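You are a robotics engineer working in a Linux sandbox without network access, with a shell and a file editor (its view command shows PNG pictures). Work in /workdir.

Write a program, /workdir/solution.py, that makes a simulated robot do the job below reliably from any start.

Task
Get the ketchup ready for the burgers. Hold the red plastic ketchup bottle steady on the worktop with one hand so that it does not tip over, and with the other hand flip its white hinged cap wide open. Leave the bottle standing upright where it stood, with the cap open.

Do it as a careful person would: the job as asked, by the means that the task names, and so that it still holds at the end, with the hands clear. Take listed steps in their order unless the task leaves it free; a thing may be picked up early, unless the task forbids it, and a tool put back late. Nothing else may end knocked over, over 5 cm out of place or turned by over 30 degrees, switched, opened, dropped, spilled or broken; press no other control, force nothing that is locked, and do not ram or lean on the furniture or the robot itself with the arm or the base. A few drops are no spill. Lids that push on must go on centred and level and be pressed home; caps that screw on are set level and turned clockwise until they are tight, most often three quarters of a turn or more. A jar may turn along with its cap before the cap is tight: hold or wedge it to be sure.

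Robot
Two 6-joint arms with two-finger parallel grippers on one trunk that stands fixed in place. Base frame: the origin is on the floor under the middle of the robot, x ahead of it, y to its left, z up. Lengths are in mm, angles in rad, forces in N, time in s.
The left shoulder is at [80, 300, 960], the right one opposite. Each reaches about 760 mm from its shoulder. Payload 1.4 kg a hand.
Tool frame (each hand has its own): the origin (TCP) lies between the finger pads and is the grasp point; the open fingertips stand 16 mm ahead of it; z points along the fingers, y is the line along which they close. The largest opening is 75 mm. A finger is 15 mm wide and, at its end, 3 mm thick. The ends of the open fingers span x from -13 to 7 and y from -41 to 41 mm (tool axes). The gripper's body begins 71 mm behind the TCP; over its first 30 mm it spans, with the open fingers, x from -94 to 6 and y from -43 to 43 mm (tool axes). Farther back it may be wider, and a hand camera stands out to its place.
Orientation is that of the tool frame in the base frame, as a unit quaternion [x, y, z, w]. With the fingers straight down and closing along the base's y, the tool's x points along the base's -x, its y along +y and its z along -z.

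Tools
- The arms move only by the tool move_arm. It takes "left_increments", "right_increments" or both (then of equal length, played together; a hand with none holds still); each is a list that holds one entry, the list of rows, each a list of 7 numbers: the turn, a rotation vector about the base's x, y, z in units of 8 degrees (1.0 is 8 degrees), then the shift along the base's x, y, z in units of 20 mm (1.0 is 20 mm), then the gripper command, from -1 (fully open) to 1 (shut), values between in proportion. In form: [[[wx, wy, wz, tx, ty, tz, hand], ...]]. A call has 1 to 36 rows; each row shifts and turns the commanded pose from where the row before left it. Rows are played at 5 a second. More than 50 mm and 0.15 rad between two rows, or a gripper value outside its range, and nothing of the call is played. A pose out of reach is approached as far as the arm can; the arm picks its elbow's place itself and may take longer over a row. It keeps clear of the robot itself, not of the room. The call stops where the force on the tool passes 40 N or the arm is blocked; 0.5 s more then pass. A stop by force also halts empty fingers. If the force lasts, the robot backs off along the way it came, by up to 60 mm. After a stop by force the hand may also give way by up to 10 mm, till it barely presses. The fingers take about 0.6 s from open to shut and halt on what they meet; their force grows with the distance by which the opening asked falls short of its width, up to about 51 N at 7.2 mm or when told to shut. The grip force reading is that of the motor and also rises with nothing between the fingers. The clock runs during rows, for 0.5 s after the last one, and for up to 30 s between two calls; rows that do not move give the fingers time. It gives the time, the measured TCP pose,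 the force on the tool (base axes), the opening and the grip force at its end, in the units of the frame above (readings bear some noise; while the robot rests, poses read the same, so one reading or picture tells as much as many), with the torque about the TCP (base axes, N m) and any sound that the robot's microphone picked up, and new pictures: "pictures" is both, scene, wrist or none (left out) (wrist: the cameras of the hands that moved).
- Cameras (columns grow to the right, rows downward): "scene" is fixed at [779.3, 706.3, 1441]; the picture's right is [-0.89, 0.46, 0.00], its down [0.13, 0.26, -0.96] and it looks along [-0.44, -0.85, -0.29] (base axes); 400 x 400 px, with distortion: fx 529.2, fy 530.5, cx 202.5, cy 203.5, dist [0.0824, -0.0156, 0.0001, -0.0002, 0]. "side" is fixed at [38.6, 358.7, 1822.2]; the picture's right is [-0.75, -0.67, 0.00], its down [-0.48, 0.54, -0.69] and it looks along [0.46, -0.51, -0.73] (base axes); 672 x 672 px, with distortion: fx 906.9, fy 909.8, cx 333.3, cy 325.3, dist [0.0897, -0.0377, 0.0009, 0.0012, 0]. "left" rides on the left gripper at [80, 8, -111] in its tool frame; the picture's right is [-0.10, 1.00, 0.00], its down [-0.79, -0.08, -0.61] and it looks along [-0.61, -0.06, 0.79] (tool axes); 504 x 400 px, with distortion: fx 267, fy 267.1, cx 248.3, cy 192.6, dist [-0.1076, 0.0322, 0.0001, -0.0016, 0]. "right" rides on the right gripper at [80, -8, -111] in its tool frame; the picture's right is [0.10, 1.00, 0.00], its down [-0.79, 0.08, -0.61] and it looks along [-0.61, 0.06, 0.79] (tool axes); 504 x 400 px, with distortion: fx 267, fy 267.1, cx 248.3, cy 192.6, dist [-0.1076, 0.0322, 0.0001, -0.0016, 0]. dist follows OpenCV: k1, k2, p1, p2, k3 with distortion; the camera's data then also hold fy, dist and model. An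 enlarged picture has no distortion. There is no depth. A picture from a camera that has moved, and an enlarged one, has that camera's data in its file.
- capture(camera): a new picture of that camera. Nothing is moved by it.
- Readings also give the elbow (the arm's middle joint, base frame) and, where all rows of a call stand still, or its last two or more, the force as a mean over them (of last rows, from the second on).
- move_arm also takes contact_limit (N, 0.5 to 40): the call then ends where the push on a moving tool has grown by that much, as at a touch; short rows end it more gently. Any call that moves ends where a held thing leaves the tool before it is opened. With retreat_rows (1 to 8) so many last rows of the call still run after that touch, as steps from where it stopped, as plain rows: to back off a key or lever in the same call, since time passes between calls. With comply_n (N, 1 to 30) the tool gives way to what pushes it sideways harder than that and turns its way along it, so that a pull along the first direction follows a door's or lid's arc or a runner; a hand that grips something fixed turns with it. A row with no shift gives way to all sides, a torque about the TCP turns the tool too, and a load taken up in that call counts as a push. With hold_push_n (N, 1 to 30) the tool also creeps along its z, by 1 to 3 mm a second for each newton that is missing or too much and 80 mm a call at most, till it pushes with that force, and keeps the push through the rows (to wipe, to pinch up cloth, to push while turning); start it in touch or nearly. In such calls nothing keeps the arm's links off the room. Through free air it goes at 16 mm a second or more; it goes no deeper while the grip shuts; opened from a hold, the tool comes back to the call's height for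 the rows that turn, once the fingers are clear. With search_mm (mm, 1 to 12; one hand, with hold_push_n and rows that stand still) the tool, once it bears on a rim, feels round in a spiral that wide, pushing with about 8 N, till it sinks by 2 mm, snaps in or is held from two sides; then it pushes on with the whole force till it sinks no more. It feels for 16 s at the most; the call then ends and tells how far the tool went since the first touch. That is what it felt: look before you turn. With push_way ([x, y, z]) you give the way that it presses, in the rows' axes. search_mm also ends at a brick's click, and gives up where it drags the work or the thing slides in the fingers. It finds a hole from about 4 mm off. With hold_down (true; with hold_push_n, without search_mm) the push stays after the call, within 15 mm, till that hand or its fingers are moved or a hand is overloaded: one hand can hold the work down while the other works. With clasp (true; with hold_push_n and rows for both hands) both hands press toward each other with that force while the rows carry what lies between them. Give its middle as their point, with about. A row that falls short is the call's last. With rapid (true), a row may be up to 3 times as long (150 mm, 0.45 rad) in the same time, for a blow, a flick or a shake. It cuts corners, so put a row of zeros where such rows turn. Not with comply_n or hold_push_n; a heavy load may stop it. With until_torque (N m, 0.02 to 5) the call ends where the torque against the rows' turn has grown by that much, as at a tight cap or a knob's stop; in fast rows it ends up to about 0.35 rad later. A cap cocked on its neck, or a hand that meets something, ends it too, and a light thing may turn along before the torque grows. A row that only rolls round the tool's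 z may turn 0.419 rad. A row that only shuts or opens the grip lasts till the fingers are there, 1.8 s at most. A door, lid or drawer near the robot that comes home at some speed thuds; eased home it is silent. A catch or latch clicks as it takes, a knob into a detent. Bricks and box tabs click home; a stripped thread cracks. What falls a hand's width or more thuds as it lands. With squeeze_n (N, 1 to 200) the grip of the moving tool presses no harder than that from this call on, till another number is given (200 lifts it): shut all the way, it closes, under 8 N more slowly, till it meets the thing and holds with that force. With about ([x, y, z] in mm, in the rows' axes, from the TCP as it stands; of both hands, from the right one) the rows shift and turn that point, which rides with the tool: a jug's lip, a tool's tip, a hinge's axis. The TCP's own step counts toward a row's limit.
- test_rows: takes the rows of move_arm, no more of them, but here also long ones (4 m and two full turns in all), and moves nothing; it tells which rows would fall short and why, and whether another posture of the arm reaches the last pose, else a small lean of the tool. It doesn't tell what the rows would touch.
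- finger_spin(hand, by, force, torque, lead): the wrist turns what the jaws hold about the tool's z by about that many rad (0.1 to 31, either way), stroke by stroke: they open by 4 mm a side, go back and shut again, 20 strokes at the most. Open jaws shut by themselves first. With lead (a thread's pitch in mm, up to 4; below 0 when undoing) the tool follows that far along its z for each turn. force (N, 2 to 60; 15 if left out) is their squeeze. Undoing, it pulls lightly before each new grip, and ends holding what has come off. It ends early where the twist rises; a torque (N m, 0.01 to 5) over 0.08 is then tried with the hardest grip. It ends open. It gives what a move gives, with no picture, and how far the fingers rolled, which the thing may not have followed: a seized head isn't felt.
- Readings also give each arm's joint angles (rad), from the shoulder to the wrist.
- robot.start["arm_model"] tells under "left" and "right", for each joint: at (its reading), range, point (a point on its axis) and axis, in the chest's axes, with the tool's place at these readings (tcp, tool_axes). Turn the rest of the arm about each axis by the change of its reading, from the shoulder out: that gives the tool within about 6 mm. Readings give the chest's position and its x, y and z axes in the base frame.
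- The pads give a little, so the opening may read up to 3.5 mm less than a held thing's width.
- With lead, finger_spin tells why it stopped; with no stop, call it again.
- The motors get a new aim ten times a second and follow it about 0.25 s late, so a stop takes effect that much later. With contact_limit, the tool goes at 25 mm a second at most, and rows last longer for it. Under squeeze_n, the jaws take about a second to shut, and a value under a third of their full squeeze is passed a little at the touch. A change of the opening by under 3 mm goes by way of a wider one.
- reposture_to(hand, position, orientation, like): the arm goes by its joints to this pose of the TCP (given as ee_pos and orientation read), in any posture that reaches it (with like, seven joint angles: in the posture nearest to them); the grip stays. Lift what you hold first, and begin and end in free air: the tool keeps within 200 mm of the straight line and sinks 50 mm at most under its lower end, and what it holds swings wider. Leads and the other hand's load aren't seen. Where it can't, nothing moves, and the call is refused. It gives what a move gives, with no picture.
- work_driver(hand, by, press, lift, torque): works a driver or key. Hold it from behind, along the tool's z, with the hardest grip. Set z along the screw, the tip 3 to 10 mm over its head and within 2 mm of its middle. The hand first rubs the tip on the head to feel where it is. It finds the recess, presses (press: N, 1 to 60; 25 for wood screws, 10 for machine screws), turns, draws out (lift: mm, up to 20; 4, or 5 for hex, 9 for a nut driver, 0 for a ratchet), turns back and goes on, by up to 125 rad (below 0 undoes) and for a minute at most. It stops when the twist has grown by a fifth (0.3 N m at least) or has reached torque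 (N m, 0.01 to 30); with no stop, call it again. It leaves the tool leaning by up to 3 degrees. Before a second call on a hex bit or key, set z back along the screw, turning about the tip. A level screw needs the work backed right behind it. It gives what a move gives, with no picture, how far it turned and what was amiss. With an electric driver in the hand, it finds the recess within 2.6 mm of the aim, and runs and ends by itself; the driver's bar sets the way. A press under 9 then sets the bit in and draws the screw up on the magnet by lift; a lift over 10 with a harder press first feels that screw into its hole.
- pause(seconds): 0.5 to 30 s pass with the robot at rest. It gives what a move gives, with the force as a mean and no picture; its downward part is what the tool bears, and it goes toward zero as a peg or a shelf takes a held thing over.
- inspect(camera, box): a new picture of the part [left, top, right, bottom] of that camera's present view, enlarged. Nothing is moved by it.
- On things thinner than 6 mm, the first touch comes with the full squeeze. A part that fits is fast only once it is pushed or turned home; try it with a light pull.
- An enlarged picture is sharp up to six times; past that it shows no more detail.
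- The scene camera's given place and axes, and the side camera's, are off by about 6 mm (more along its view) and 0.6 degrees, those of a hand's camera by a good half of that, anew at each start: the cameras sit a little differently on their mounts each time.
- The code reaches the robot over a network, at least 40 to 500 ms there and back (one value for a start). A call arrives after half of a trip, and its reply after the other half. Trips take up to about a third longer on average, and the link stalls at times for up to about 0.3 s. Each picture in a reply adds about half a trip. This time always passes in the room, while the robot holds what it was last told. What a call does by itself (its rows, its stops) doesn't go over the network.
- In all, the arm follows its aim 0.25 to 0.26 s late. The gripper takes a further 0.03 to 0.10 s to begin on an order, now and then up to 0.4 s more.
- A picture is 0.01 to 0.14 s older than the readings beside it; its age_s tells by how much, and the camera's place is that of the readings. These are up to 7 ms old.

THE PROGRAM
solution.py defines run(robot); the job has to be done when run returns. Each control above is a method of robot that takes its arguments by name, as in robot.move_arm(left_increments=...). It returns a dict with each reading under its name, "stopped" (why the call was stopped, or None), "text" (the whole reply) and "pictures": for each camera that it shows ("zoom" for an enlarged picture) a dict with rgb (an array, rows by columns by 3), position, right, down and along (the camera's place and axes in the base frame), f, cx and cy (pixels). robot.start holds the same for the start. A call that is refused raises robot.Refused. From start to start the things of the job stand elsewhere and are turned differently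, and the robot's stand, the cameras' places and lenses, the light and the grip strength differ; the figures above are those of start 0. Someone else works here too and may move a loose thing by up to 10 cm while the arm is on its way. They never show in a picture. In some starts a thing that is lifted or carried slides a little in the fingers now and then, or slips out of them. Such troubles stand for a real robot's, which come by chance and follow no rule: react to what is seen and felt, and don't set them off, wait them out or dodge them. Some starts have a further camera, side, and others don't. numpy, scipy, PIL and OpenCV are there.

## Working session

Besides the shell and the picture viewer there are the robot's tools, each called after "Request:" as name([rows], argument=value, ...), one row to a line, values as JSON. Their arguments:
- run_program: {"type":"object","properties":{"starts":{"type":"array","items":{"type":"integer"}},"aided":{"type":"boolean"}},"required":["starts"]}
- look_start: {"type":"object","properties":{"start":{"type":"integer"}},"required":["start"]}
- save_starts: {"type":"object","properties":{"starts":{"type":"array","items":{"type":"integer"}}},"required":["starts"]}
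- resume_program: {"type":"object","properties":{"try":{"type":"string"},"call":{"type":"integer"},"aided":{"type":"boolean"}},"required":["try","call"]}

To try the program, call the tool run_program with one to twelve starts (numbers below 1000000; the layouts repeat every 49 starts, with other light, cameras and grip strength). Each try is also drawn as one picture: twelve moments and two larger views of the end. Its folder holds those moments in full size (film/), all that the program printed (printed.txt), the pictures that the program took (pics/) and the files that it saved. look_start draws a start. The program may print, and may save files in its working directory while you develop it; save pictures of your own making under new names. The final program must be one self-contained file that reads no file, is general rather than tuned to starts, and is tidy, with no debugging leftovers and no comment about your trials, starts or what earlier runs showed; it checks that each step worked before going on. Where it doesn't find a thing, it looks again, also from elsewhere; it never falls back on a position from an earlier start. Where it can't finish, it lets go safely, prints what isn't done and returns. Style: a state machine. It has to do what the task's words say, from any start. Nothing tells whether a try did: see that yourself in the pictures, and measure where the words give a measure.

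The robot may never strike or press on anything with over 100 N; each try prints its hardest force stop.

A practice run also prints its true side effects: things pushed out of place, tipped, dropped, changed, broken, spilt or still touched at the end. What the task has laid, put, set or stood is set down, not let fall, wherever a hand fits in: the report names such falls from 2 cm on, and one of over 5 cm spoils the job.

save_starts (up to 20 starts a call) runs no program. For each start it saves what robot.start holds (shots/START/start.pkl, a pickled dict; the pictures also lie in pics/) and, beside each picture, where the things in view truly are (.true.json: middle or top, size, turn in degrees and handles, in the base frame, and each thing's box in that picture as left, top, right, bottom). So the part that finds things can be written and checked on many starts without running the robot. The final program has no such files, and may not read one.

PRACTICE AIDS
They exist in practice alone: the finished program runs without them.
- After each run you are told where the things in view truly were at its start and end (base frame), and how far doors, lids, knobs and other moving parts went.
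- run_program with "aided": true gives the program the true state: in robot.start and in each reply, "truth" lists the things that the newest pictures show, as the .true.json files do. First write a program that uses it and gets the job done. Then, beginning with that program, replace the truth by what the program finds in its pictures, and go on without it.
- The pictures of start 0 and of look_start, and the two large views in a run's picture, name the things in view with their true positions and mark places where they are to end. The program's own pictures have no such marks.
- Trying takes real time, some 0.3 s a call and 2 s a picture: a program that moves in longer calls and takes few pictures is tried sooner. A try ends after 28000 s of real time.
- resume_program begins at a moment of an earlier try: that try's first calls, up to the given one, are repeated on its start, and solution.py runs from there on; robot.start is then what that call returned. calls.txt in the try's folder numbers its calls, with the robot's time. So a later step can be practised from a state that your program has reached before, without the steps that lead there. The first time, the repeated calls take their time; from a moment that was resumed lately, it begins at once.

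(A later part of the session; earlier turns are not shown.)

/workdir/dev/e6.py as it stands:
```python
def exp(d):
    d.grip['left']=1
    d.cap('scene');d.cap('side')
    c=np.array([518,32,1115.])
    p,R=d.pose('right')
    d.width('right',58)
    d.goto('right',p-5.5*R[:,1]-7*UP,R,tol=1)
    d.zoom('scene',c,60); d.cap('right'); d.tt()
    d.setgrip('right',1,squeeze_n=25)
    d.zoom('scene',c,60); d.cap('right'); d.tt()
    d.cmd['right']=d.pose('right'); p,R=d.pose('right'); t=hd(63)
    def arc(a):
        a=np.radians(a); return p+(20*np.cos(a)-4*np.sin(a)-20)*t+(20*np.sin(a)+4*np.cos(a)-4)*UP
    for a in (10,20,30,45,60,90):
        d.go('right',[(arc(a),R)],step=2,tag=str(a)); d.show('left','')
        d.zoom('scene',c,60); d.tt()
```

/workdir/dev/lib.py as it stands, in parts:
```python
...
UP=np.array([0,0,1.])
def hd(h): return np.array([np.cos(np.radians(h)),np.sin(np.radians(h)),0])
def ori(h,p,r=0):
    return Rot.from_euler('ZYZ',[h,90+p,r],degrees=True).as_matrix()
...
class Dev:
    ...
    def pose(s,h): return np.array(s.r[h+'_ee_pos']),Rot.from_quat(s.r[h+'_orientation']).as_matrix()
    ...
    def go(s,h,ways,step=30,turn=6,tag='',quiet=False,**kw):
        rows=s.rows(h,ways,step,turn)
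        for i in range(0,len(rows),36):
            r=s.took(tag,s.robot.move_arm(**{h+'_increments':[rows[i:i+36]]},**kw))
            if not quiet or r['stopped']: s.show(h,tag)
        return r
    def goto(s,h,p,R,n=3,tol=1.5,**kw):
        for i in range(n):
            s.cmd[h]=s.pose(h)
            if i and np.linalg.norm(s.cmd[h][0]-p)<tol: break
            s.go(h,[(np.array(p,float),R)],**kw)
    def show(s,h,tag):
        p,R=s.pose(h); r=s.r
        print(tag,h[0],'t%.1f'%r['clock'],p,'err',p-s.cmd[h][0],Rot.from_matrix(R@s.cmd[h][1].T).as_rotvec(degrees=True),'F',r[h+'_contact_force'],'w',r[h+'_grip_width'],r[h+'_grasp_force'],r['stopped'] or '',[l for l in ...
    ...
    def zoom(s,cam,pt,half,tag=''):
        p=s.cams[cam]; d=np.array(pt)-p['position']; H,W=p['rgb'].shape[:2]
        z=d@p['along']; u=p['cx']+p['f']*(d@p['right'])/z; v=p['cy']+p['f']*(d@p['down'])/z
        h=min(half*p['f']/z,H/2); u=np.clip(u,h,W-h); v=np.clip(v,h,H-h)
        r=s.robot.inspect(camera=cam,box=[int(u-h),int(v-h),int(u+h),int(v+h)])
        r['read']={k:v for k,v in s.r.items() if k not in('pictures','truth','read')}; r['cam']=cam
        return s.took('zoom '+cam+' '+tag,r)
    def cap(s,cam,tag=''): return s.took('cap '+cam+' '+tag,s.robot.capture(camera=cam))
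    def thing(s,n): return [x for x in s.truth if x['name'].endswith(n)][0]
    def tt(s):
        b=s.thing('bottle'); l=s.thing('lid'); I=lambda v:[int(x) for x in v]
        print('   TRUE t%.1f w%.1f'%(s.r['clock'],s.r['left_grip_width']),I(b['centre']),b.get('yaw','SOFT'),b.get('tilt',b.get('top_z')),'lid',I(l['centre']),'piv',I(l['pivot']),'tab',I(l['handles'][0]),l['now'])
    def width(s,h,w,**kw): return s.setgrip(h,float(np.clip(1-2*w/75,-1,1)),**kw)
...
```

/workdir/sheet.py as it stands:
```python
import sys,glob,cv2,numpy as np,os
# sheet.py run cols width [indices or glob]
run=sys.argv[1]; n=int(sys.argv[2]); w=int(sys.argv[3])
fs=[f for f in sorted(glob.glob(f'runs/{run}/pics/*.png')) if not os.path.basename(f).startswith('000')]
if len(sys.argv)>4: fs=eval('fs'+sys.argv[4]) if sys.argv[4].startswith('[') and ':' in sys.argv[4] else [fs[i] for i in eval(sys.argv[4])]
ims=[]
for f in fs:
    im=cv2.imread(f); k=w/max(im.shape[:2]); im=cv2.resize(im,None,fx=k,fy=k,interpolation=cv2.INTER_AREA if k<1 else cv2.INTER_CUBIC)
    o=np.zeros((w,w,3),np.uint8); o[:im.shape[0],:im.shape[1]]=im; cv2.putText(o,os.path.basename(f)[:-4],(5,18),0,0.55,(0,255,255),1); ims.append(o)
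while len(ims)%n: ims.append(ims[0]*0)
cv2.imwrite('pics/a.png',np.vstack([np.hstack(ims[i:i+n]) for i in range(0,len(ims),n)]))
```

```bash
cd /workdir; r=$(ls runs | tail -1); head -8 runs/$r/printed.txt; tail -2 runs/$r/calls.txt; python3 sheet.py $r 5 380 '[-10:]'
```

```text
grip r t32.4 [ 518.8   33.7 1117.8] err [0.2 0.4 0.1] [-0.1 -0.  -0.5] F [-1.3, -2.0, -1.7] w 58.0 0.0  
 r t33.6 [ 521.3   34.2 1116.8] err [-2.2  3.4  6.1] [ 0.6 -0.3  0.1] F [3.0, 2.8, 3.5] w 58.0 0.1  
 r t34.8 [ 523.6   31.4 1110.2] err [ 0.1  0.6 -0.5] [ 0.3 -0.   0. ] F [6.2, 2.3, 3.8] w 58.0 0.1  
   TRUE t34.8 w41.2 [516, 28, 1009] SOFT 1123.0 lid [518, 32, 1109] piv [509, 14, 1106] tab [528, 51, 1105] -0.0
grip r t39.1 [ 528.3   31.3 1118. ] err [ 4.7 -0.1  7.8] [ 0.8 -1.8 -0. ] F [3.2, 2.7, 2.0] w 0.0 39.0  
   TRUE t39.1 w41.2 [516, 28, 1009] SOFT 1123.0 lid [518, 33, 1109] piv [509, 14, 1107] tab [528, 52, 1105] -0.0
10 r t41.6 [ 525.7   30.7 1118.2] err [-2.1  0.3 -3.2] [-0.2  0.8  0.3] F [-3.8, -1.2, -1.6] w 0.0 39.6  
 l t41.6 [512.   23.6 999.9] err [ 0.  -0.1 -0.3] [-0.2  0.2  0.1] F [-2.6, 2.5, 0.1] w 41.2 35.4  
40 53.0 s move_arm
41 53.4 s inspect
```

View /workdir/pics/a.png

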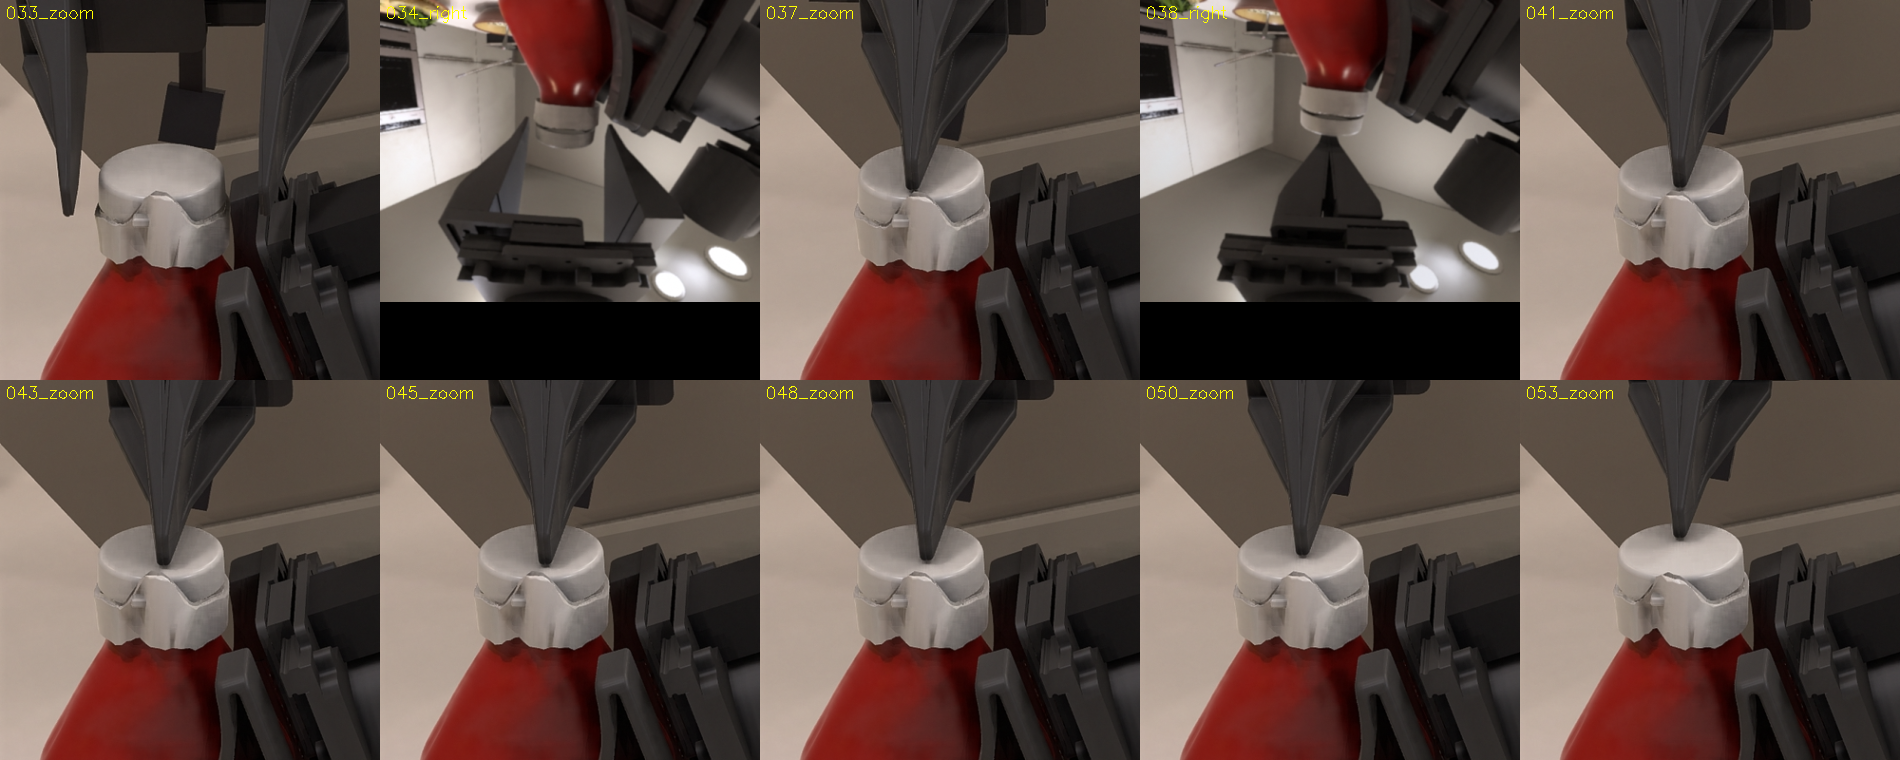

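```bash
cd /workdir; sed -i 's/p-5.5\*R\[:,1\]-7\*UP,R,tol=1/p-5.5*R[:,1]-11.5*UP-4*hd(63),R,tol=1,n=4/; s/ d.show(.left.,..)//' dev/e6.py; cat dev/lib.py dev/e6.py > solution.py
```

```text
(no output)
```

Request:
resume_program(try="007_start0", call=19, aided=true)

```text
start 0: the program ran to its end; ended at 55 s after 24 calls; force stops 0; side effects: ketchup is still touched; picture: runs/012_start0/film.png
truly, at the start (base frame, mm): tomato ketchup bottle middle [514.0, 23.0, 1008.0], turned 153.0 degrees; tomato ketchup bottle flip lid middle [514.0, 23.0, 1110.0], turned to -0.0 degrees (shut 0.0, open 150.0); kitchen roll middle [478.0, -517.0, 1025.0], turned -60.0 degrees; bun top middle [731.0, 182.0, 931.0]
truly, at the end (base frame, mm): tomato ketchup bottle middle [516.0, 28.0, 1009.0]; tomato ketchup bottle flip lid middle [518.0, 33.0, 1109.0], turned to -0.0 degrees (shut 0.0, open 150.0); bun top middle [731.0, 69.0, 931.0]; serving platter middle [732.0, 125.0, 920.0], turned -90.0 degrees; bun top middle [731.0, 182.0, 931.0]
truly, parts that move: tomato ketchup bottle flip lid turns from 0 (shut) to 150 (open) degrees: -0 at the start, -0 to 0.1 on the way, -0 at the end
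grip r t32.4 [ 518.8   33.7 1117.8] err [0.2 0.4 0.1] [-0.1 -0.  -0.5] F [-1.3, -2.0, -1.7] w 58.0 0.0  
 r t33.6 [ 521.2   31.8 1106.8] err [-0.5  4.5  0.6] [0.3 0.1 0.1] F [3.2, 3.0, 3.5] w 58.0 0.1  
 r t34.7 [ 522.6   27.3 1102. ] err [ 0.9  0.  -4.2] [ 0.2  0.5 -0. ] F [3.2, 1.5, -0.7] w 58.0 0.1  
 r t35.8 [ 521.7   26.3 1101.6] err [ 0.  -1.  -4.6] [-0.5  0.7  0.1] F [-3.3, -0.6, -4.4] w 58.0 0.1  
 r t36.9 [ 523.7   26.2 1106.2] err [ 2.  -1.1 -0. ] [-0.1 -0.2  0. ] F [1.8, -0.6, -1.1] w 58.0 0.0  
   TRUE t36.9 w40.7 [516, 28, 1009] SOFT 1123.0 lid [518, 32, 1109] piv [509, 14, 1107] tab [528, 51, 1105] -0.0
grip r t40.4 [ 524.3   28.2 1119.6] err [ 2.6  0.9 13.4] [ 1.4 -2.   0.1] F [-1.7, -0.8, -0.8] w 20.2 0.1 stopped in row 1 (right hand): the held thing left the tool; the commanded pose is now the measured one 
   TRUE t40.4 w40.7 [516, 27, 1009] SOFT 1125.0 lid [518, 32, 1109] piv [509, 13, 1107] tab [528, 51, 1105] -0.0
10 r t43.0 [ 524.6   26.8 1118.9] err [ 0.8 -0.5 -4.1] [-0.2  0.1 -0.1] F [-1.0, -0.9, -1.8] w 0.0 28.0  
   TRUE t43.0 w40.7 [516, 28, 1009] SOFT 1127.0 lid [519, 33, 1109] piv [509, 15, 1107] tab [528, 52, 1105] 0.1
20 r t45.0 [ 524.1   26.  1120. ] err [ 1.   0.1 -6.2] [-0.3  0.4 -0.2] F [-2.8, -0.1, -3.1] w 0.0 27.9  
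   TRUE t45.0 w40.7 [516, 28, 1009] SOFT 1125.0 lid [518, 33, 1109] piv [509, 15, 1107] tab [528, 52, 1105] -0.0
30 r t46.9 [ 523.6   25.  1119.5] err [ 1.4  1.  -9.6] [-0.4  0.8 -0.3] F [-0.8, 0.6, -2.5] w 0.0 27.6  
   TRUE t46.9 w40.7 [516, 28, 1009] SOFT 1125.0 lid [518, 33, 1109] piv [509, 15, 1107] tab [528, 52, 1105] -0.0
45 r t49.0 [ 523.7   21.6 1120.9] err [  3.3   1.1 -11.7] [-0.5  1.  -0.3] F [0.4, 2.1, -1.6] w 0.0 27.8  
   TRUE t49.0 w40.7 [516, 28, 1009] SOFT 1122.0 lid [518, 33, 1109] piv [509, 15, 1107] tab [528, 52, 1105] -0.0
60 r t51.4 [ 521.6   18.7 1126.9] err [ 3.4  2.5 -8. ] [-0.3  0.7 -0.4] F [2.8, 2.3, 0.7] w 0.0 28.4  
   TRUE t51.4 w40.7 [516, 28, 1009] SOFT 1127.0 lid [518, 33, 1109] piv [509, 15, 1107] tab [528, 53, 1105] 0.1
90 r t54.2 [ 517.     8.3 1131.4] err [ 3.6  1.5 -4.2] [-0.1  0.3 -0.4] F [4.5, 3.0, 1.9] w 0.0 27.4  
   TRUE t54.2 w40.7 [516, 28, 1009] SOFT 1125.0 lid [518, 33, 1110] piv [509, 15, 1107] tab [528, 52, 1105] 0.0
```

```bash
cd /workdir; r=$(ls runs | tail -1); tail -2 runs/$r/calls.txt; python3 sheet.py $r 5 380 '[-10:]'
```

```text
42 54.2 s move_arm
43 54.6 s inspect
```

View /workdir/pics/a.png

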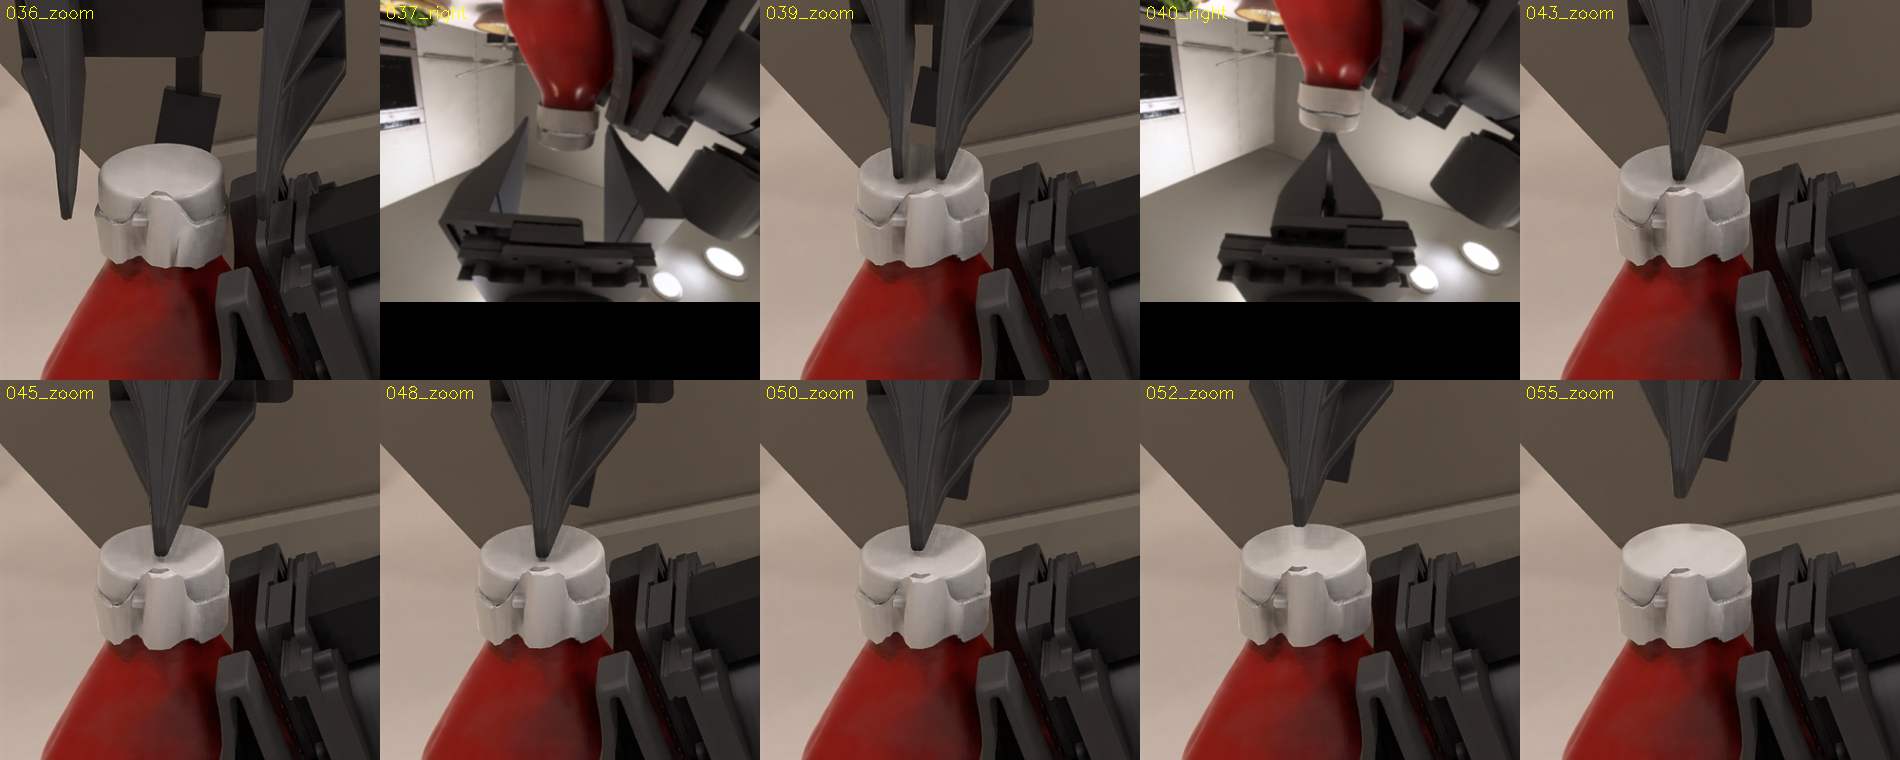

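```bash
cd /workdir; cat > dev/e7.py <<'E'
def exp(d):
    d.cap('scene');d.cap('side')
    c=np.array([514,23,1115.]); R=ori(63,20)
    p=np.array([523.7-4,26.2-9,1106.])
    d.goto('right',p+20*UP-30*hd(63),R,n=1,quiet=True)
    d.width('right',58,quiet=True)
    d.goto('right',p,R,tol=1,n=5,quiet=True)
    d.zoom('scene',c,60); d.tt()
    for w in (46,42,38,34):
        d.width('right',w); d.zoom('scene',c,60); d.tt()
    d.cmd['right']=d.pose('right'); p,R=d.pose('right'); t=hd(63)
    def arc(a):
        a=np.radians(a); return p+(20*np.cos(a)-4*np.sin(a)-20)*t+(20*np.sin(a)+4*np.cos(a)-4)*UP
    for a in (15,30,45,60,90):
        d.go('right',[(arc(a),R)],step=2,tag=str(a))
        d.zoom('scene',c,60); d.tt()
E
cat dev/lib.py dev/e7.py > solution.py
```

```text
(no output)
```

Request:
resume_program(try="006_start0", call=9, aided=true)

```text
start 0: the program ran to its end; ended at 49 s after 28 calls; force stops 0; side effects: ketchup is still touched; picture: runs/013_start0/film.png
truly, at the start (base frame, mm): tomato ketchup bottle middle [514.0, 23.0, 1008.0], turned 153.0 degrees; tomato ketchup bottle flip lid middle [514.0, 23.0, 1110.0], turned to -0.0 degrees (shut 0.0, open 150.0); kitchen roll middle [478.0, -517.0, 1025.0], turned -60.0 degrees; bun top middle [731.0, 182.0, 931.0]
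truly, at the end (base frame, mm): tomato ketchup bottle middle [530.0, 50.0, 1008.0]; tomato ketchup bottle flip lid middle [545.0, 81.0, 1103.0], turned to -0.0 degrees (shut 0.0, open 150.0); bun top middle [731.0, 69.0, 931.0]; serving platter middle [732.0, 125.0, 920.0], turned -90.0 degrees; bun top middle [731.0, 182.0, 931.0]
truly, parts that move: tomato ketchup bottle flip lid turns from 0 (shut) to 150 (open) degrees: -0 at the start, -0 to 0.4 on the way, -0 at the end
   TRUE t28.5 w75.0 [514, 23, 1008] 153.0 0 lid [514, 23, 1110] piv [505, 5, 1107] tab [524, 43, 1107] -0.0
grip r t30.4 [ 519.9   17.8 1104.6] err [ 0.2  0.6 -1.4] [-0.1  0.  -0.1] F [0.5, 0.0, 0.7] w 46.0 0.1  
   TRUE t30.4 w75.0 [514, 23, 1008] 153.0 0 lid [514, 23, 1110] piv [505, 5, 1107] tab [524, 43, 1107] -0.0
grip r t32.6 [ 519.8   17.8 1104.5] err [ 0.1  0.6 -1.5] [-0.   0.1  0. ] F [0.1, 0.3, 0.0] w 41.8 0.1  
   TRUE t32.6 w75.0 [514, 23, 1008] 153.0 0 lid [514, 23, 1110] piv [505, 5, 1107] tab [524, 43, 1107] -0.0
grip r t35.0 [ 521.9   23.1 1119.3] err [ 2.2  5.9 13.3] [ 1.7 -2.3  0.8] F [-4.2, -2.4, -2.6] w 40.8 0.1 stopped in row 1 (right hand): the held thing left the tool; the commanded pose is now the measured one 
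   TRUE t35.0 w75.0 [516, 27, 1008] SOFT 1116.0 lid [518, 32, 1109] piv [509, 14, 1106] tab [527, 52, 1104] 0.3
grip r t37.0 [ 522.    22.5 1119.4] err [ 2.3  5.3 13.4] [ 1.8 -2.2  0.6] F [-0.5, -0.6, -1.0] w 33.8 0.0  
   TRUE t37.0 w75.0 [520, 34, 1009] SOFT 1117.0 lid [527, 46, 1108] piv [518, 28, 1107] tab [537, 65, 1102] -0.0
15 r t39.2 [ 520.8   21.4 1119.7] err [-0.4  0.4 -4.7] [-0.3  0.5 -0. ] F [-4.2, -1.6, -3.2] w 33.8 0.0  
   TRUE t39.2 w75.0 [520, 35, 1009] SOFT 1120.0 lid [528, 49, 1108] piv [519, 30, 1107] tab [537, 67, 1102] 0.4
30 r t41.3 [ 520.5   19.5 1120.6] err [ 0.6  1.2 -8.3] [-0.4  0.8 -0.1] F [-3.9, -1.2, -4.4] w 33.8 0.0  
   TRUE t41.3 w75.0 [519, 31, 1008] SOFT 1120.0 lid [524, 41, 1108] piv [515, 23, 1107] tab [533, 60, 1102] 0.0
45 r t43.5 [ 520.    17.2 1120.8] err [  1.9   2.4 -11.6] [-0.6  1.2 -0.2] F [0.9, 0.3, -2.7] w 33.8 0.0  
   TRUE t43.5 w75.0 [522, 38, 1009] SOFT 1120.0 lid [532, 55, 1108] piv [522, 36, 1108] tab [541, 73, 1100] -0.0
60 r t45.7 [ 519.    13.3 1126.9] err [ 3.1  2.8 -7.8] [-0.4  0.7 -0.3] F [3.2, 2.3, -0.2] w 33.8 0.2  
   TRUE t45.7 w75.0 [530, 50, 1008] SOFT 1111.0 lid [545, 80, 1103] piv [538, 61, 1107] tab [552, 98, 1093] -0.0
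90 r t48.4 [ 513.1    3.5 1130.3] err [ 2.   2.4 -5.1] [-0.4  0.5 -0.2] F [4.4, 3.0, 1.9] w 33.8 0.1  
   TRUE t48.4 w75.0 [530, 50, 1008] SOFT 1106.0 lid [545, 80, 1103] piv [538, 61, 1106] tab [552, 98, 1092] -0.0
```

```bash
cd /workdir; r=$(ls runs | tail -1); tail -2 runs/$r/calls.txt; python3 sheet.py $r 5 300 '[-10:]'
```

```text
36 48.4 s move_arm
37 48.9 s inspect
```

View /workdir/pics/a.png

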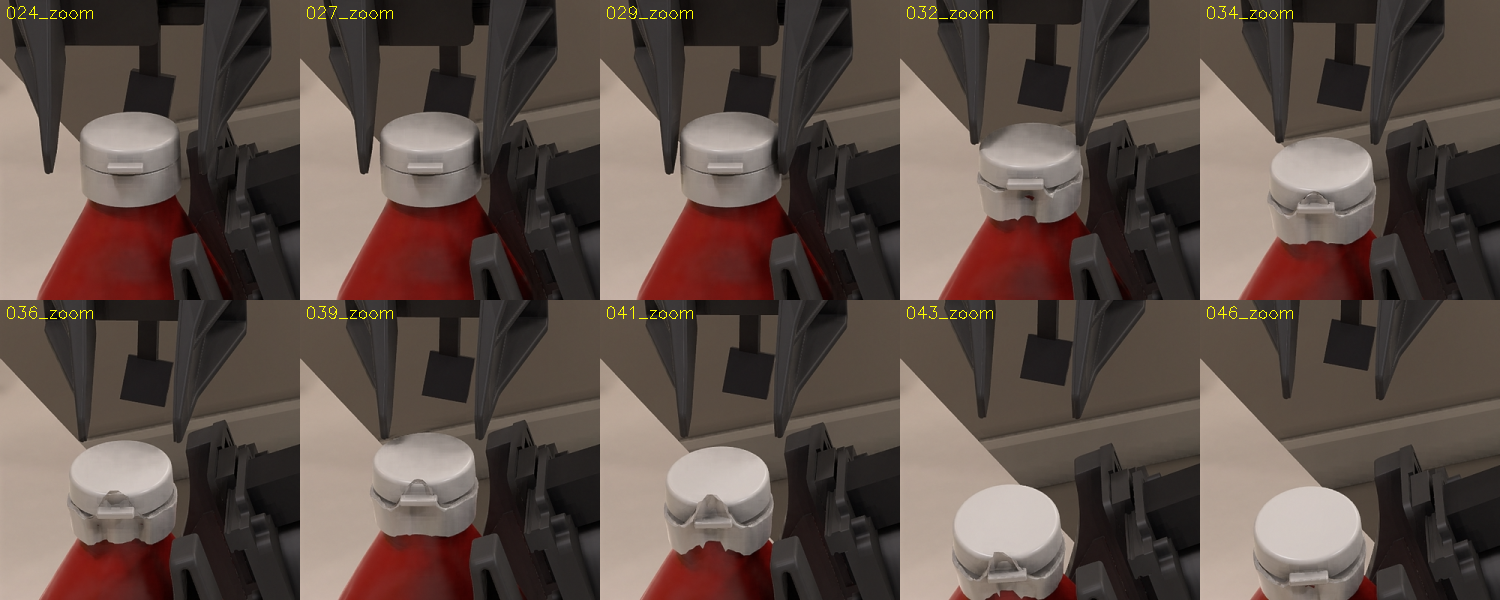

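```bash
cd /workdir; python3 - <<'E'
import pickle
for i in (17,21,26,36,2,27,33,34):
    s=pickle.load(open(f'shots/{i}/start.pkl','rb'))
    print(i,[(s['pictures'][c]['position'].tolist(),s['pictures'][c]['f']) for c in ('scene','side')])
E
cat > dev/e8.py <<'E'
def exp(d):
    b=d.thing('bottle'); c=np.array([*b['centre'][:2],0]); h=(b['yaw']+90)%180-90
    for k in ('left','right'):
        p,R=d.cmd[k]; d.go(k,[([p[0]-10,p[1],1010],R)],quiet=True)
    d.goto('left',c+1030*UP-120*hd(h),ori(h,15),quiet=True,n=1)
    d.grip['right']=1
    d.goto('right',c+1110*UP-120*hd(h+90),ori(h+90,5),quiet=True,n=1)
    d.goto('left',c+1000*UP-90*hd(h),ori(h,15),quiet=True)
    d.goto('left',c+1000*UP-8*hd(h),ori(h,15),quiet=True,step=12)
    d.cap('left');d.tt()
    d.goto('right',c+1102*UP-50*hd(h+90),ori(h+90,5),quiet=True,n=4)
    d.show('left','');d.show('right','')
    d.cap('right')
    for cam in ('scene','side'): d.zoom(cam,c+1110*UP,60)
E
cat dev/lib.py dev/e8.py > solution.py
```

```text
17 [([194.6, -775.1, 1419.4], 359.8), ([-63.9, -1139.4, 2160.6], 906.9)]
21 [([-130.3, -1382.0, 1738.3], 529.2), ([-41.8, -546.5, 1604.5], 604.9)]
26 [([74.3, -1103.1, 1484.4], 529.2), ([248.4, -489.4, 1825.8], 906.9)]
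36 [([1489.5, 290.3, 1309.3], 529.2), ([-118.5, -802.8, 1888.6], 906.9)]
2 [([155.2, -755.4, 1452.3], 357.9), ([-7.0, -610.1, 2095.5], 906.9)]
27 [([543.7, 802.5, 1362.2], 529.2), ([433.5, -671.4, 1653.2], 906.9)]
33 [([288.9, 829.8, 1314.9], 529.2), ([271.9, 481.8, 1835.8], 906.9)]
34 [([1213.3, -357.3, 1412.4], 529.2), ([-290.1, 681.9, 1902.8], 906.9)]
```

Request:
run_program(starts=[21,26], aided=true)

```text
start 21: the program ran to its end; ended at 24 s after 17 calls; force stops 0; side effects: none; picture: runs/014_start21/film.png
truly, at the start (base frame, mm): tomato ketchup bottle middle [535.0, 56.0, 1008.0], turned -49.0 degrees; tomato ketchup bottle flip lid middle [535.0, 56.0, 1110.0], turned to -0.0 degrees (shut 0.0, open 150.0); kitchen roll middle [528.0, -467.0, 1025.0], turned -60.0 degrees
truly, at the end (base frame, mm): tomato ketchup bottle middle [535.0, 56.0, 1008.0], turned -49.0 degrees; tomato ketchup bottle flip lid middle [535.0, 56.0, 1110.0], turned to -0.0 degrees (shut 0.0, open 150.0); bun top middle [781.0, 119.0, 931.0]; serving platter middle [782.0, 175.0, 920.0], turned -90.0 degrees; bun top middle [781.0, 232.0, 931.0]
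truly, parts that move: tomato ketchup bottle flip lid turns from 0 (shut) to 150 (open) degrees: -0 at the start, -0 to -0 on the way, -0 at the end
   TRUE t17.8 w74.7 [535, 56, 1008] -49.0 0 lid [535, 56, 1110] piv [550, 69, 1107] tab [518, 41, 1107] -0.0
 l t22.7 [ 529.9   60.6 1000.6] err [ 0.6 -0.2  0.8] [-0.  -0.1 -0. ] F [-3.3, 2.2, -0.4] w 74.7 0.1  
 r t22.7 [ 497.4   23.6 1101. ] err [ 0.1  0.4 -1. ] [-0.1  0.2  0.1] F [0.9, -0.4, 0.7] w 0.1 41.6

start 26: the program ran to its end; ended at 20 s after 18 calls; force stops 0; side effects: none; picture: runs/014_start26/film.png
truly, at the start (base frame, mm): tomato ketchup bottle middle [561.0, 55.0, 1008.0], turned -53.0 degrees; tomato ketchup bottle flip lid middle [561.0, 55.0, 1110.0], turned to -0.0 degrees (shut 0.0, open 150.0); kitchen roll middle [478.0, -417.0, 1025.0], turned -60.0 degrees; dish brush middle [450.0, -625.0, 930.0], turned -78.0 degrees; bun top middle [731.0, 282.0, 931.0]; serving platter middle [732.0, 225.0, 920.0], turned -90.0 degrees; tongs middle [668.0, 566.0, 925.0], turned 92.0 degrees; bun top middle [731.0, 169.0, 931.0]
truly, at the end (base frame, mm): tomato ketchup bottle middle [561.0, 55.0, 1008.0], turned -53.0 degrees; tomato ketchup bottle flip lid middle [561.0, 55.0, 1110.0], turned to -0.0 degrees (shut 0.0, open 150.0); bun top middle [731.0, 169.0, 931.0]; serving platter middle [732.0, 225.0, 920.0], turned -90.0 degrees; bun top middle [731.0, 282.0, 931.0]; mayonnaise tub middle [878.0, -197.0, 946.0], turned -90.0 degrees
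truly, parts that move: tomato ketchup bottle flip lid turns from 0 (shut) to 150 (open) degrees: -0 at the start, -0 to -0 on the way, -0 at the end
   TRUE t16.5 w75.0 [561, 55, 1008] -53.0 0 lid [561, 55, 1110] piv [577, 67, 1107] tab [543, 42, 1107] -0.0
 l t20.0 [556.7  61.1 999.3] err [ 0.5 -0.3 -0.7] [0.1 0.1 0.1] F [1.5, -0.6, 0.9] w 75.0 0.0  
 r t20.0 [ 521.3   24.9 1099.6] err [ 0.2 -0.  -2.4] [-0.2  0.2  0.1] F [-1.2, -1.6, -2.0] w 0.1 45.7
```

```bash
cd /workdir; for r in $(ls runs | tail -2); do tail -5 runs/$r/calls.txt; python3 sheet.py $r 4 420; cp pics/a.png pics/$r.png; done; python3 -c "
import cv2,glob,numpy as np
cv2.imwrite('pics/a.png',np.vstack([cv2.imread(f) for f in sorted(glob.glob('pics/014*'))]))"
```

```text
13 21.7 s move_arm
14 22.7 s move_arm
15 23.0 s capture
16 23.4 s inspect
17 23.8 s inspect
14 19.3 s move_arm
15 20.0 s move_arm
16 20.1 s capture
17 20.2 s inspect
18 20.3 s inspect
```

View /workdir/pics/a.png

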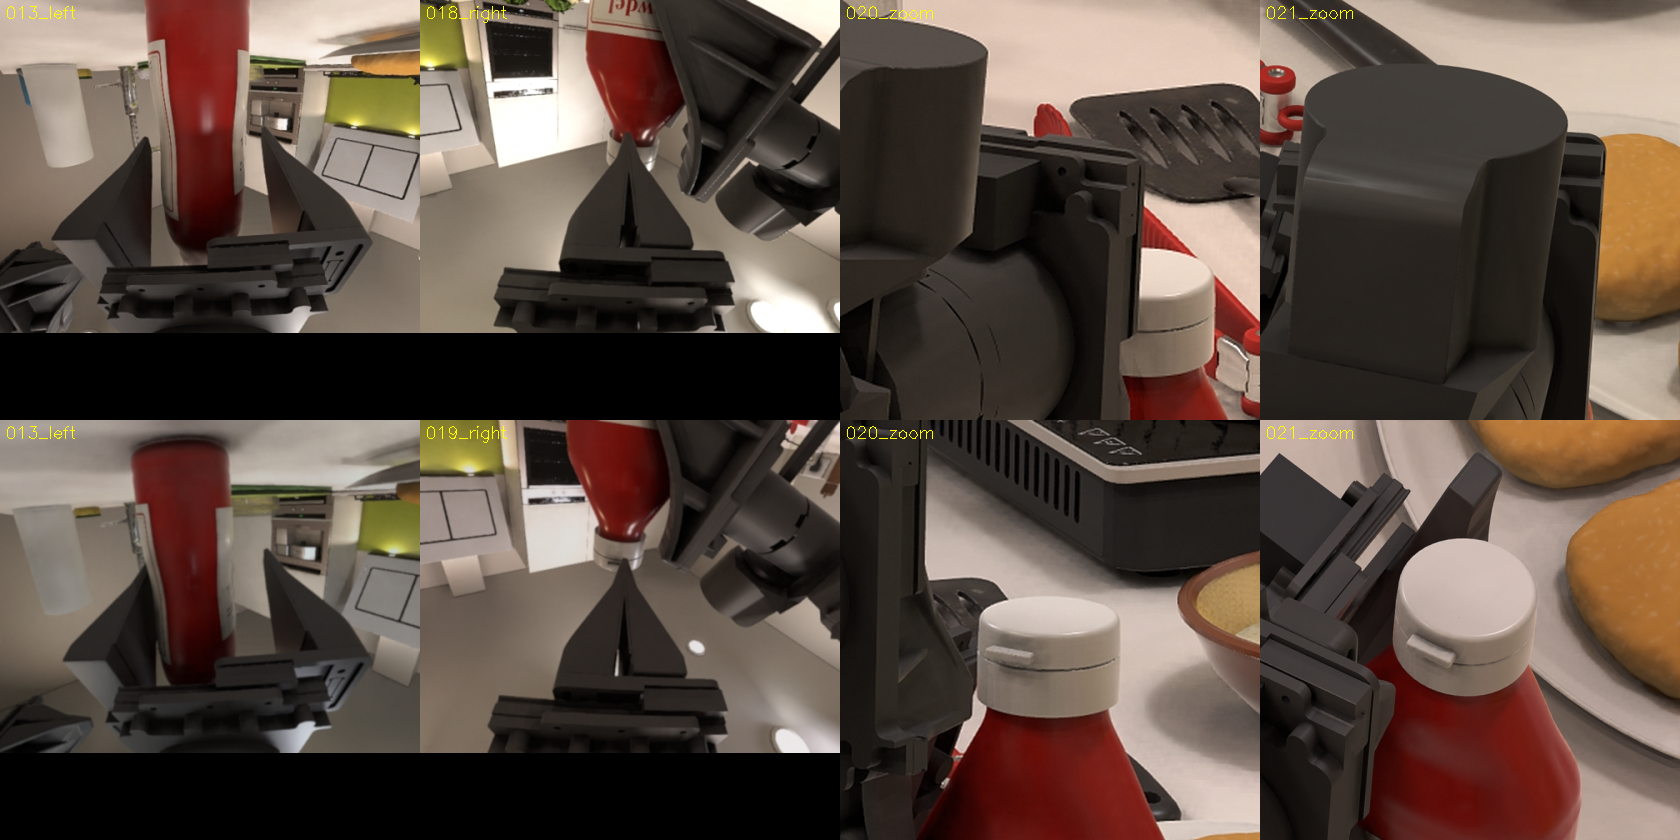

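```bash
cd /workdir; cat > dev/e9.py <<'E'
def exp(d):
    b=d.thing('bottle'); c=np.array([*b['centre'][:2],0])
    for cam in ('scene','side'): d.zoom(cam,c+1012*UP,120); d.zoom(cam,c+1075*UP,60)
E
cat dev/lib.py dev/e9.py > solution.py
```

```text
(no output)
```

Request:
run_program(starts=[4,9,11,14,19,24,31,44], aided=true)

```text
start 4: the program ran to its end; ended at 2 s after 4 calls; force stops 0; side effects: none; picture: runs/015_start4/film.png
truly, at the start (base frame, mm): tomato ketchup bottle middle [484.0, 46.0, 1008.0], turned 179.0 degrees; tomato ketchup bottle flip lid middle [484.0, 46.0, 1110.0], turned to -0.0 degrees (shut 0.0, open 150.0); kitchen roll middle [528.0, -417.0, 1025.0], turned -60.0 degrees; dish brush middle [500.0, -625.0, 930.0], turned -78.0 degrees
truly, at the end (base frame, mm): tomato ketchup bottle middle [484.0, 46.0, 1008.0], turned 179.0 degrees; tomato ketchup bottle flip lid middle [484.0, 46.0, 1110.0], turned to -0.0 degrees (shut 0.0, open 150.0); kitchen roll middle [528.0, -417.0, 1025.0], turned -60.0 degrees; dish brush middle [500.0, -625.0, 930.0], turned -78.0 degrees
truly, parts that move: tomato ketchup bottle flip lid turns from 0 (shut) to 150 (open) degrees: -0 at the start, -0 to -0 on the way, -0 at the end

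start 9: the program ran to its end; ended at 2 s after 4 calls; force stops 0; side effects: none; picture: runs/015_start9/film.png
truly, at the start (base frame, mm): tomato ketchup bottle middle [490.0, -22.0, 1008.0], turned 37.0 degrees; tomato ketchup bottle flip lid middle [490.0, -22.0, 1110.0], turned to -0.0 degrees (shut 0.0, open 150.0); kitchen roll middle [528.0, -367.0, 1025.0], turned -60.0 degrees; dish brush middle [500.0, -575.0, 930.0], turned -78.0 degrees
truly, at the end (base frame, mm): tomato ketchup bottle middle [490.0, -22.0, 1008.0], turned 37.0 degrees; tomato ketchup bottle flip lid middle [490.0, -22.0, 1110.0], turned to -0.0 degrees (shut 0.0, open 150.0); kitchen roll middle [528.0, -367.0, 1025.0], turned -60.0 degrees; dish brush middle [500.0, -575.0, 930.0], turned -78.0 degrees
truly, parts that move: tomato ketchup bottle flip lid turns from 0 (shut) to 150 (open) degrees: -0 at the start, -0 to -0 on the way, -0 at the end

start 11: the program ran to its end; ended at 1 s after 4 calls; force stops 0; side effects: none; picture: runs/015_start11/film.png
truly, at the start (base frame, mm): tomato ketchup bottle middle [489.0, 70.0, 1008.0], turned 47.0 degrees; tomato ketchup bottle flip lid middle [489.0, 70.0, 1110.0], turned to -0.0 degrees (shut 0.0, open 150.0); kitchen roll middle [528.0, -367.0, 1025.0], turned -60.0 degrees; dish brush middle [500.0, -575.0, 930.0], turned -78.0 degrees
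truly, at the end (base frame, mm): tomato ketchup bottle middle [489.0, 70.0, 1008.0], turned 47.0 degrees; tomato ketchup bottle flip lid middle [489.0, 70.0, 1110.0], turned to -0.0 degrees (shut 0.0, open 150.0); kitchen roll middle [528.0, -367.0, 1025.0], turned -60.0 degrees; dish brush middle [500.0, -575.0, 930.0], turned -78.0 degrees
truly, parts that move: tomato ketchup bottle flip lid turns from 0 (shut) to 150 (open) degrees: -0 at the start, -0 to -0 on the way, -0 at the end

start 14: the program ran to its end; ended at 0 s after 4 calls; force stops 0; side effects: none; picture: runs/015_start14/film.png
truly, at the start (base frame, mm): tomato ketchup bottle middle [465.0, -37.0, 1008.0], turned 78.0 degrees; tomato ketchup bottle flip lid middle [465.0, -37.0, 1110.0], turned to -0.0 degrees (shut 0.0, open 150.0); kitchen roll middle [528.0, -467.0, 1025.0], turned -60.0 degrees
truly, at the end (base frame, mm): tomato ketchup bottle middle [465.0, -37.0, 1008.0], turned 78.0 degrees; tomato ketchup bottle flip lid middle [465.0, -37.0, 1110.0], turned to -0.0 degrees (shut 0.0, open 150.0); kitchen roll middle [528.0, -467.0, 1025.0], turned -60.0 degrees
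truly, parts that move: tomato ketchup bottle flip lid turns from 0 (shut) to 150 (open) degrees: -0 at the start, -0 to -0 on the way, -0 at the end

start 19: the program ran to its end; ended at 2 s after 4 calls; force stops 0; side effects: none; picture: runs/015_start19/film.png
truly, at the start (base frame, mm): tomato ketchup bottle middle [473.0, 43.0, 1008.0], turned 154.0 degrees; tomato ketchup bottle flip lid middle [473.0, 43.0, 1110.0], turned to -0.0 degrees (shut 0.0, open 150.0); kitchen roll middle [528.0, -417.0, 1025.0], turned -60.0 degrees
truly, at the end (base frame, mm): tomato ketchup bottle middle [473.0, 43.0, 1008.0], turned 154.0 degrees; tomato ketchup bottle flip lid middle [473.0, 43.0, 1110.0], turned to -0.0 degrees (shut 0.0, open 150.0); kitchen roll middle [528.0, -417.0, 1025.0], turned -60.0 degrees
truly, parts that move: tomato ketchup bottle flip lid turns from 0 (shut) to 150 (open) degrees: -0 at the start, -0 to -0 on the way, -0 at the end

start 24: the program ran to its end; ended at 1 s after 4 calls; force stops 0; side effects: none; picture: runs/015_start24/film.png
truly, at the start (base frame, mm): tomato ketchup bottle middle [597.0, 168.0, 1008.0], turned -114.0 degrees; tomato ketchup bottle flip lid middle [597.0, 168.0, 1110.0], turned to -0.0 degrees (shut 0.0, open 150.0); kitchen roll middle [528.0, -367.0, 1025.0], turned -60.0 degrees; dish brush middle [500.0, -575.0, 930.0], turned -78.0 degrees
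truly, at the end (base frame, mm): tomato ketchup bottle middle [597.0, 168.0, 1008.0], turned -114.0 degrees; tomato ketchup bottle flip lid middle [597.0, 168.0, 1110.0], turned to -0.0 degrees (shut 0.0, open 150.0); kitchen roll middle [528.0, -367.0, 1025.0], turned -60.0 degrees; dish brush middle [500.0, -575.0, 930.0], turned -78.0 degrees
truly, parts that move: tomato ketchup bottle flip lid turns from 0 (shut) to 150 (open) degrees: -0 at the start, -0 to -0 on the way, -0 at the end

start 31: the program ran to its end; ended at 1 s after 4 calls; force stops 0; side effects: none; picture: runs/015_start31/film.png
truly, at the start (base frame, mm): tomato ketchup bottle middle [619.0, -71.0, 1008.0], turned -143.0 degrees; tomato ketchup bottle flip lid middle [619.0, -71.0, 1110.0], turned to -0.0 degrees (shut 0.0, open 150.0); kitchen roll middle [528.0, -467.0, 1025.0], turned -60.0 degrees
truly, at the end (base frame, mm): tomato ketchup bottle middle [619.0, -71.0, 1008.0], turned -143.0 degrees; tomato ketchup bottle flip lid middle [619.0, -71.0, 1110.0], turned to -0.0 degrees (shut 0.0, open 150.0); kitchen roll middle [528.0, -467.0, 1025.0], turned -60.0 degrees
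truly, parts that move: tomato ketchup bottle flip lid turns from 0 (shut) to 150 (open) degrees: -0 at the start, -0 to -0 on the way, -0 at the end

start 44: the program ran to its end; ended at 0 s after 4 calls; force stops 0; side effects: none; picture: runs/015_start44/film.png
truly, at the start (base frame, mm): tomato ketchup bottle middle [504.0, -130.0, 1008.0], turned 76.0 degrees; tomato ketchup bottle flip lid middle [504.0, -130.0, 1110.0], turned to -0.0 degrees (shut 0.0, open 150.0); kitchen roll middle [528.0, -467.0, 1025.0], turned -60.0 degrees
truly, at the end (base frame, mm): tomato ketchup bottle middle [504.0, -130.0, 1008.0], turned 76.0 degrees; tomato ketchup bottle flip lid middle [504.0, -130.0, 1110.0], turned to -0.0 degrees (shut 0.0, open 150.0); kitchen roll middle [528.0, -467.0, 1025.0], turned -60.0 degrees
truly, parts that move: tomato ketchup bottle flip lid turns from 0 (shut) to 150 (open) degrees: -0 at the start, -0 to -0 on the way, -0 at the end
```

```bash
cd /workdir; python3 -c "
import cv2,glob,numpy as np,pickle
ims=[]
for f in sorted(glob.glob('runs/015*/out.pkl')):
    L=pickle.load(open(f,'rb'))
    for i in (1,3): ims.append(cv2.resize(L[i][1]['pictures']['zoom']['rgb'],(400,400),interpolation=cv2.INTER_AREA)[:,90:310,::-1])
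cv2.imwrite('pics/a.png',np.vstack([np.hstack(ims[0::2]),np.hstack(ims[1::2])]))"
```

```text
(no output)
```

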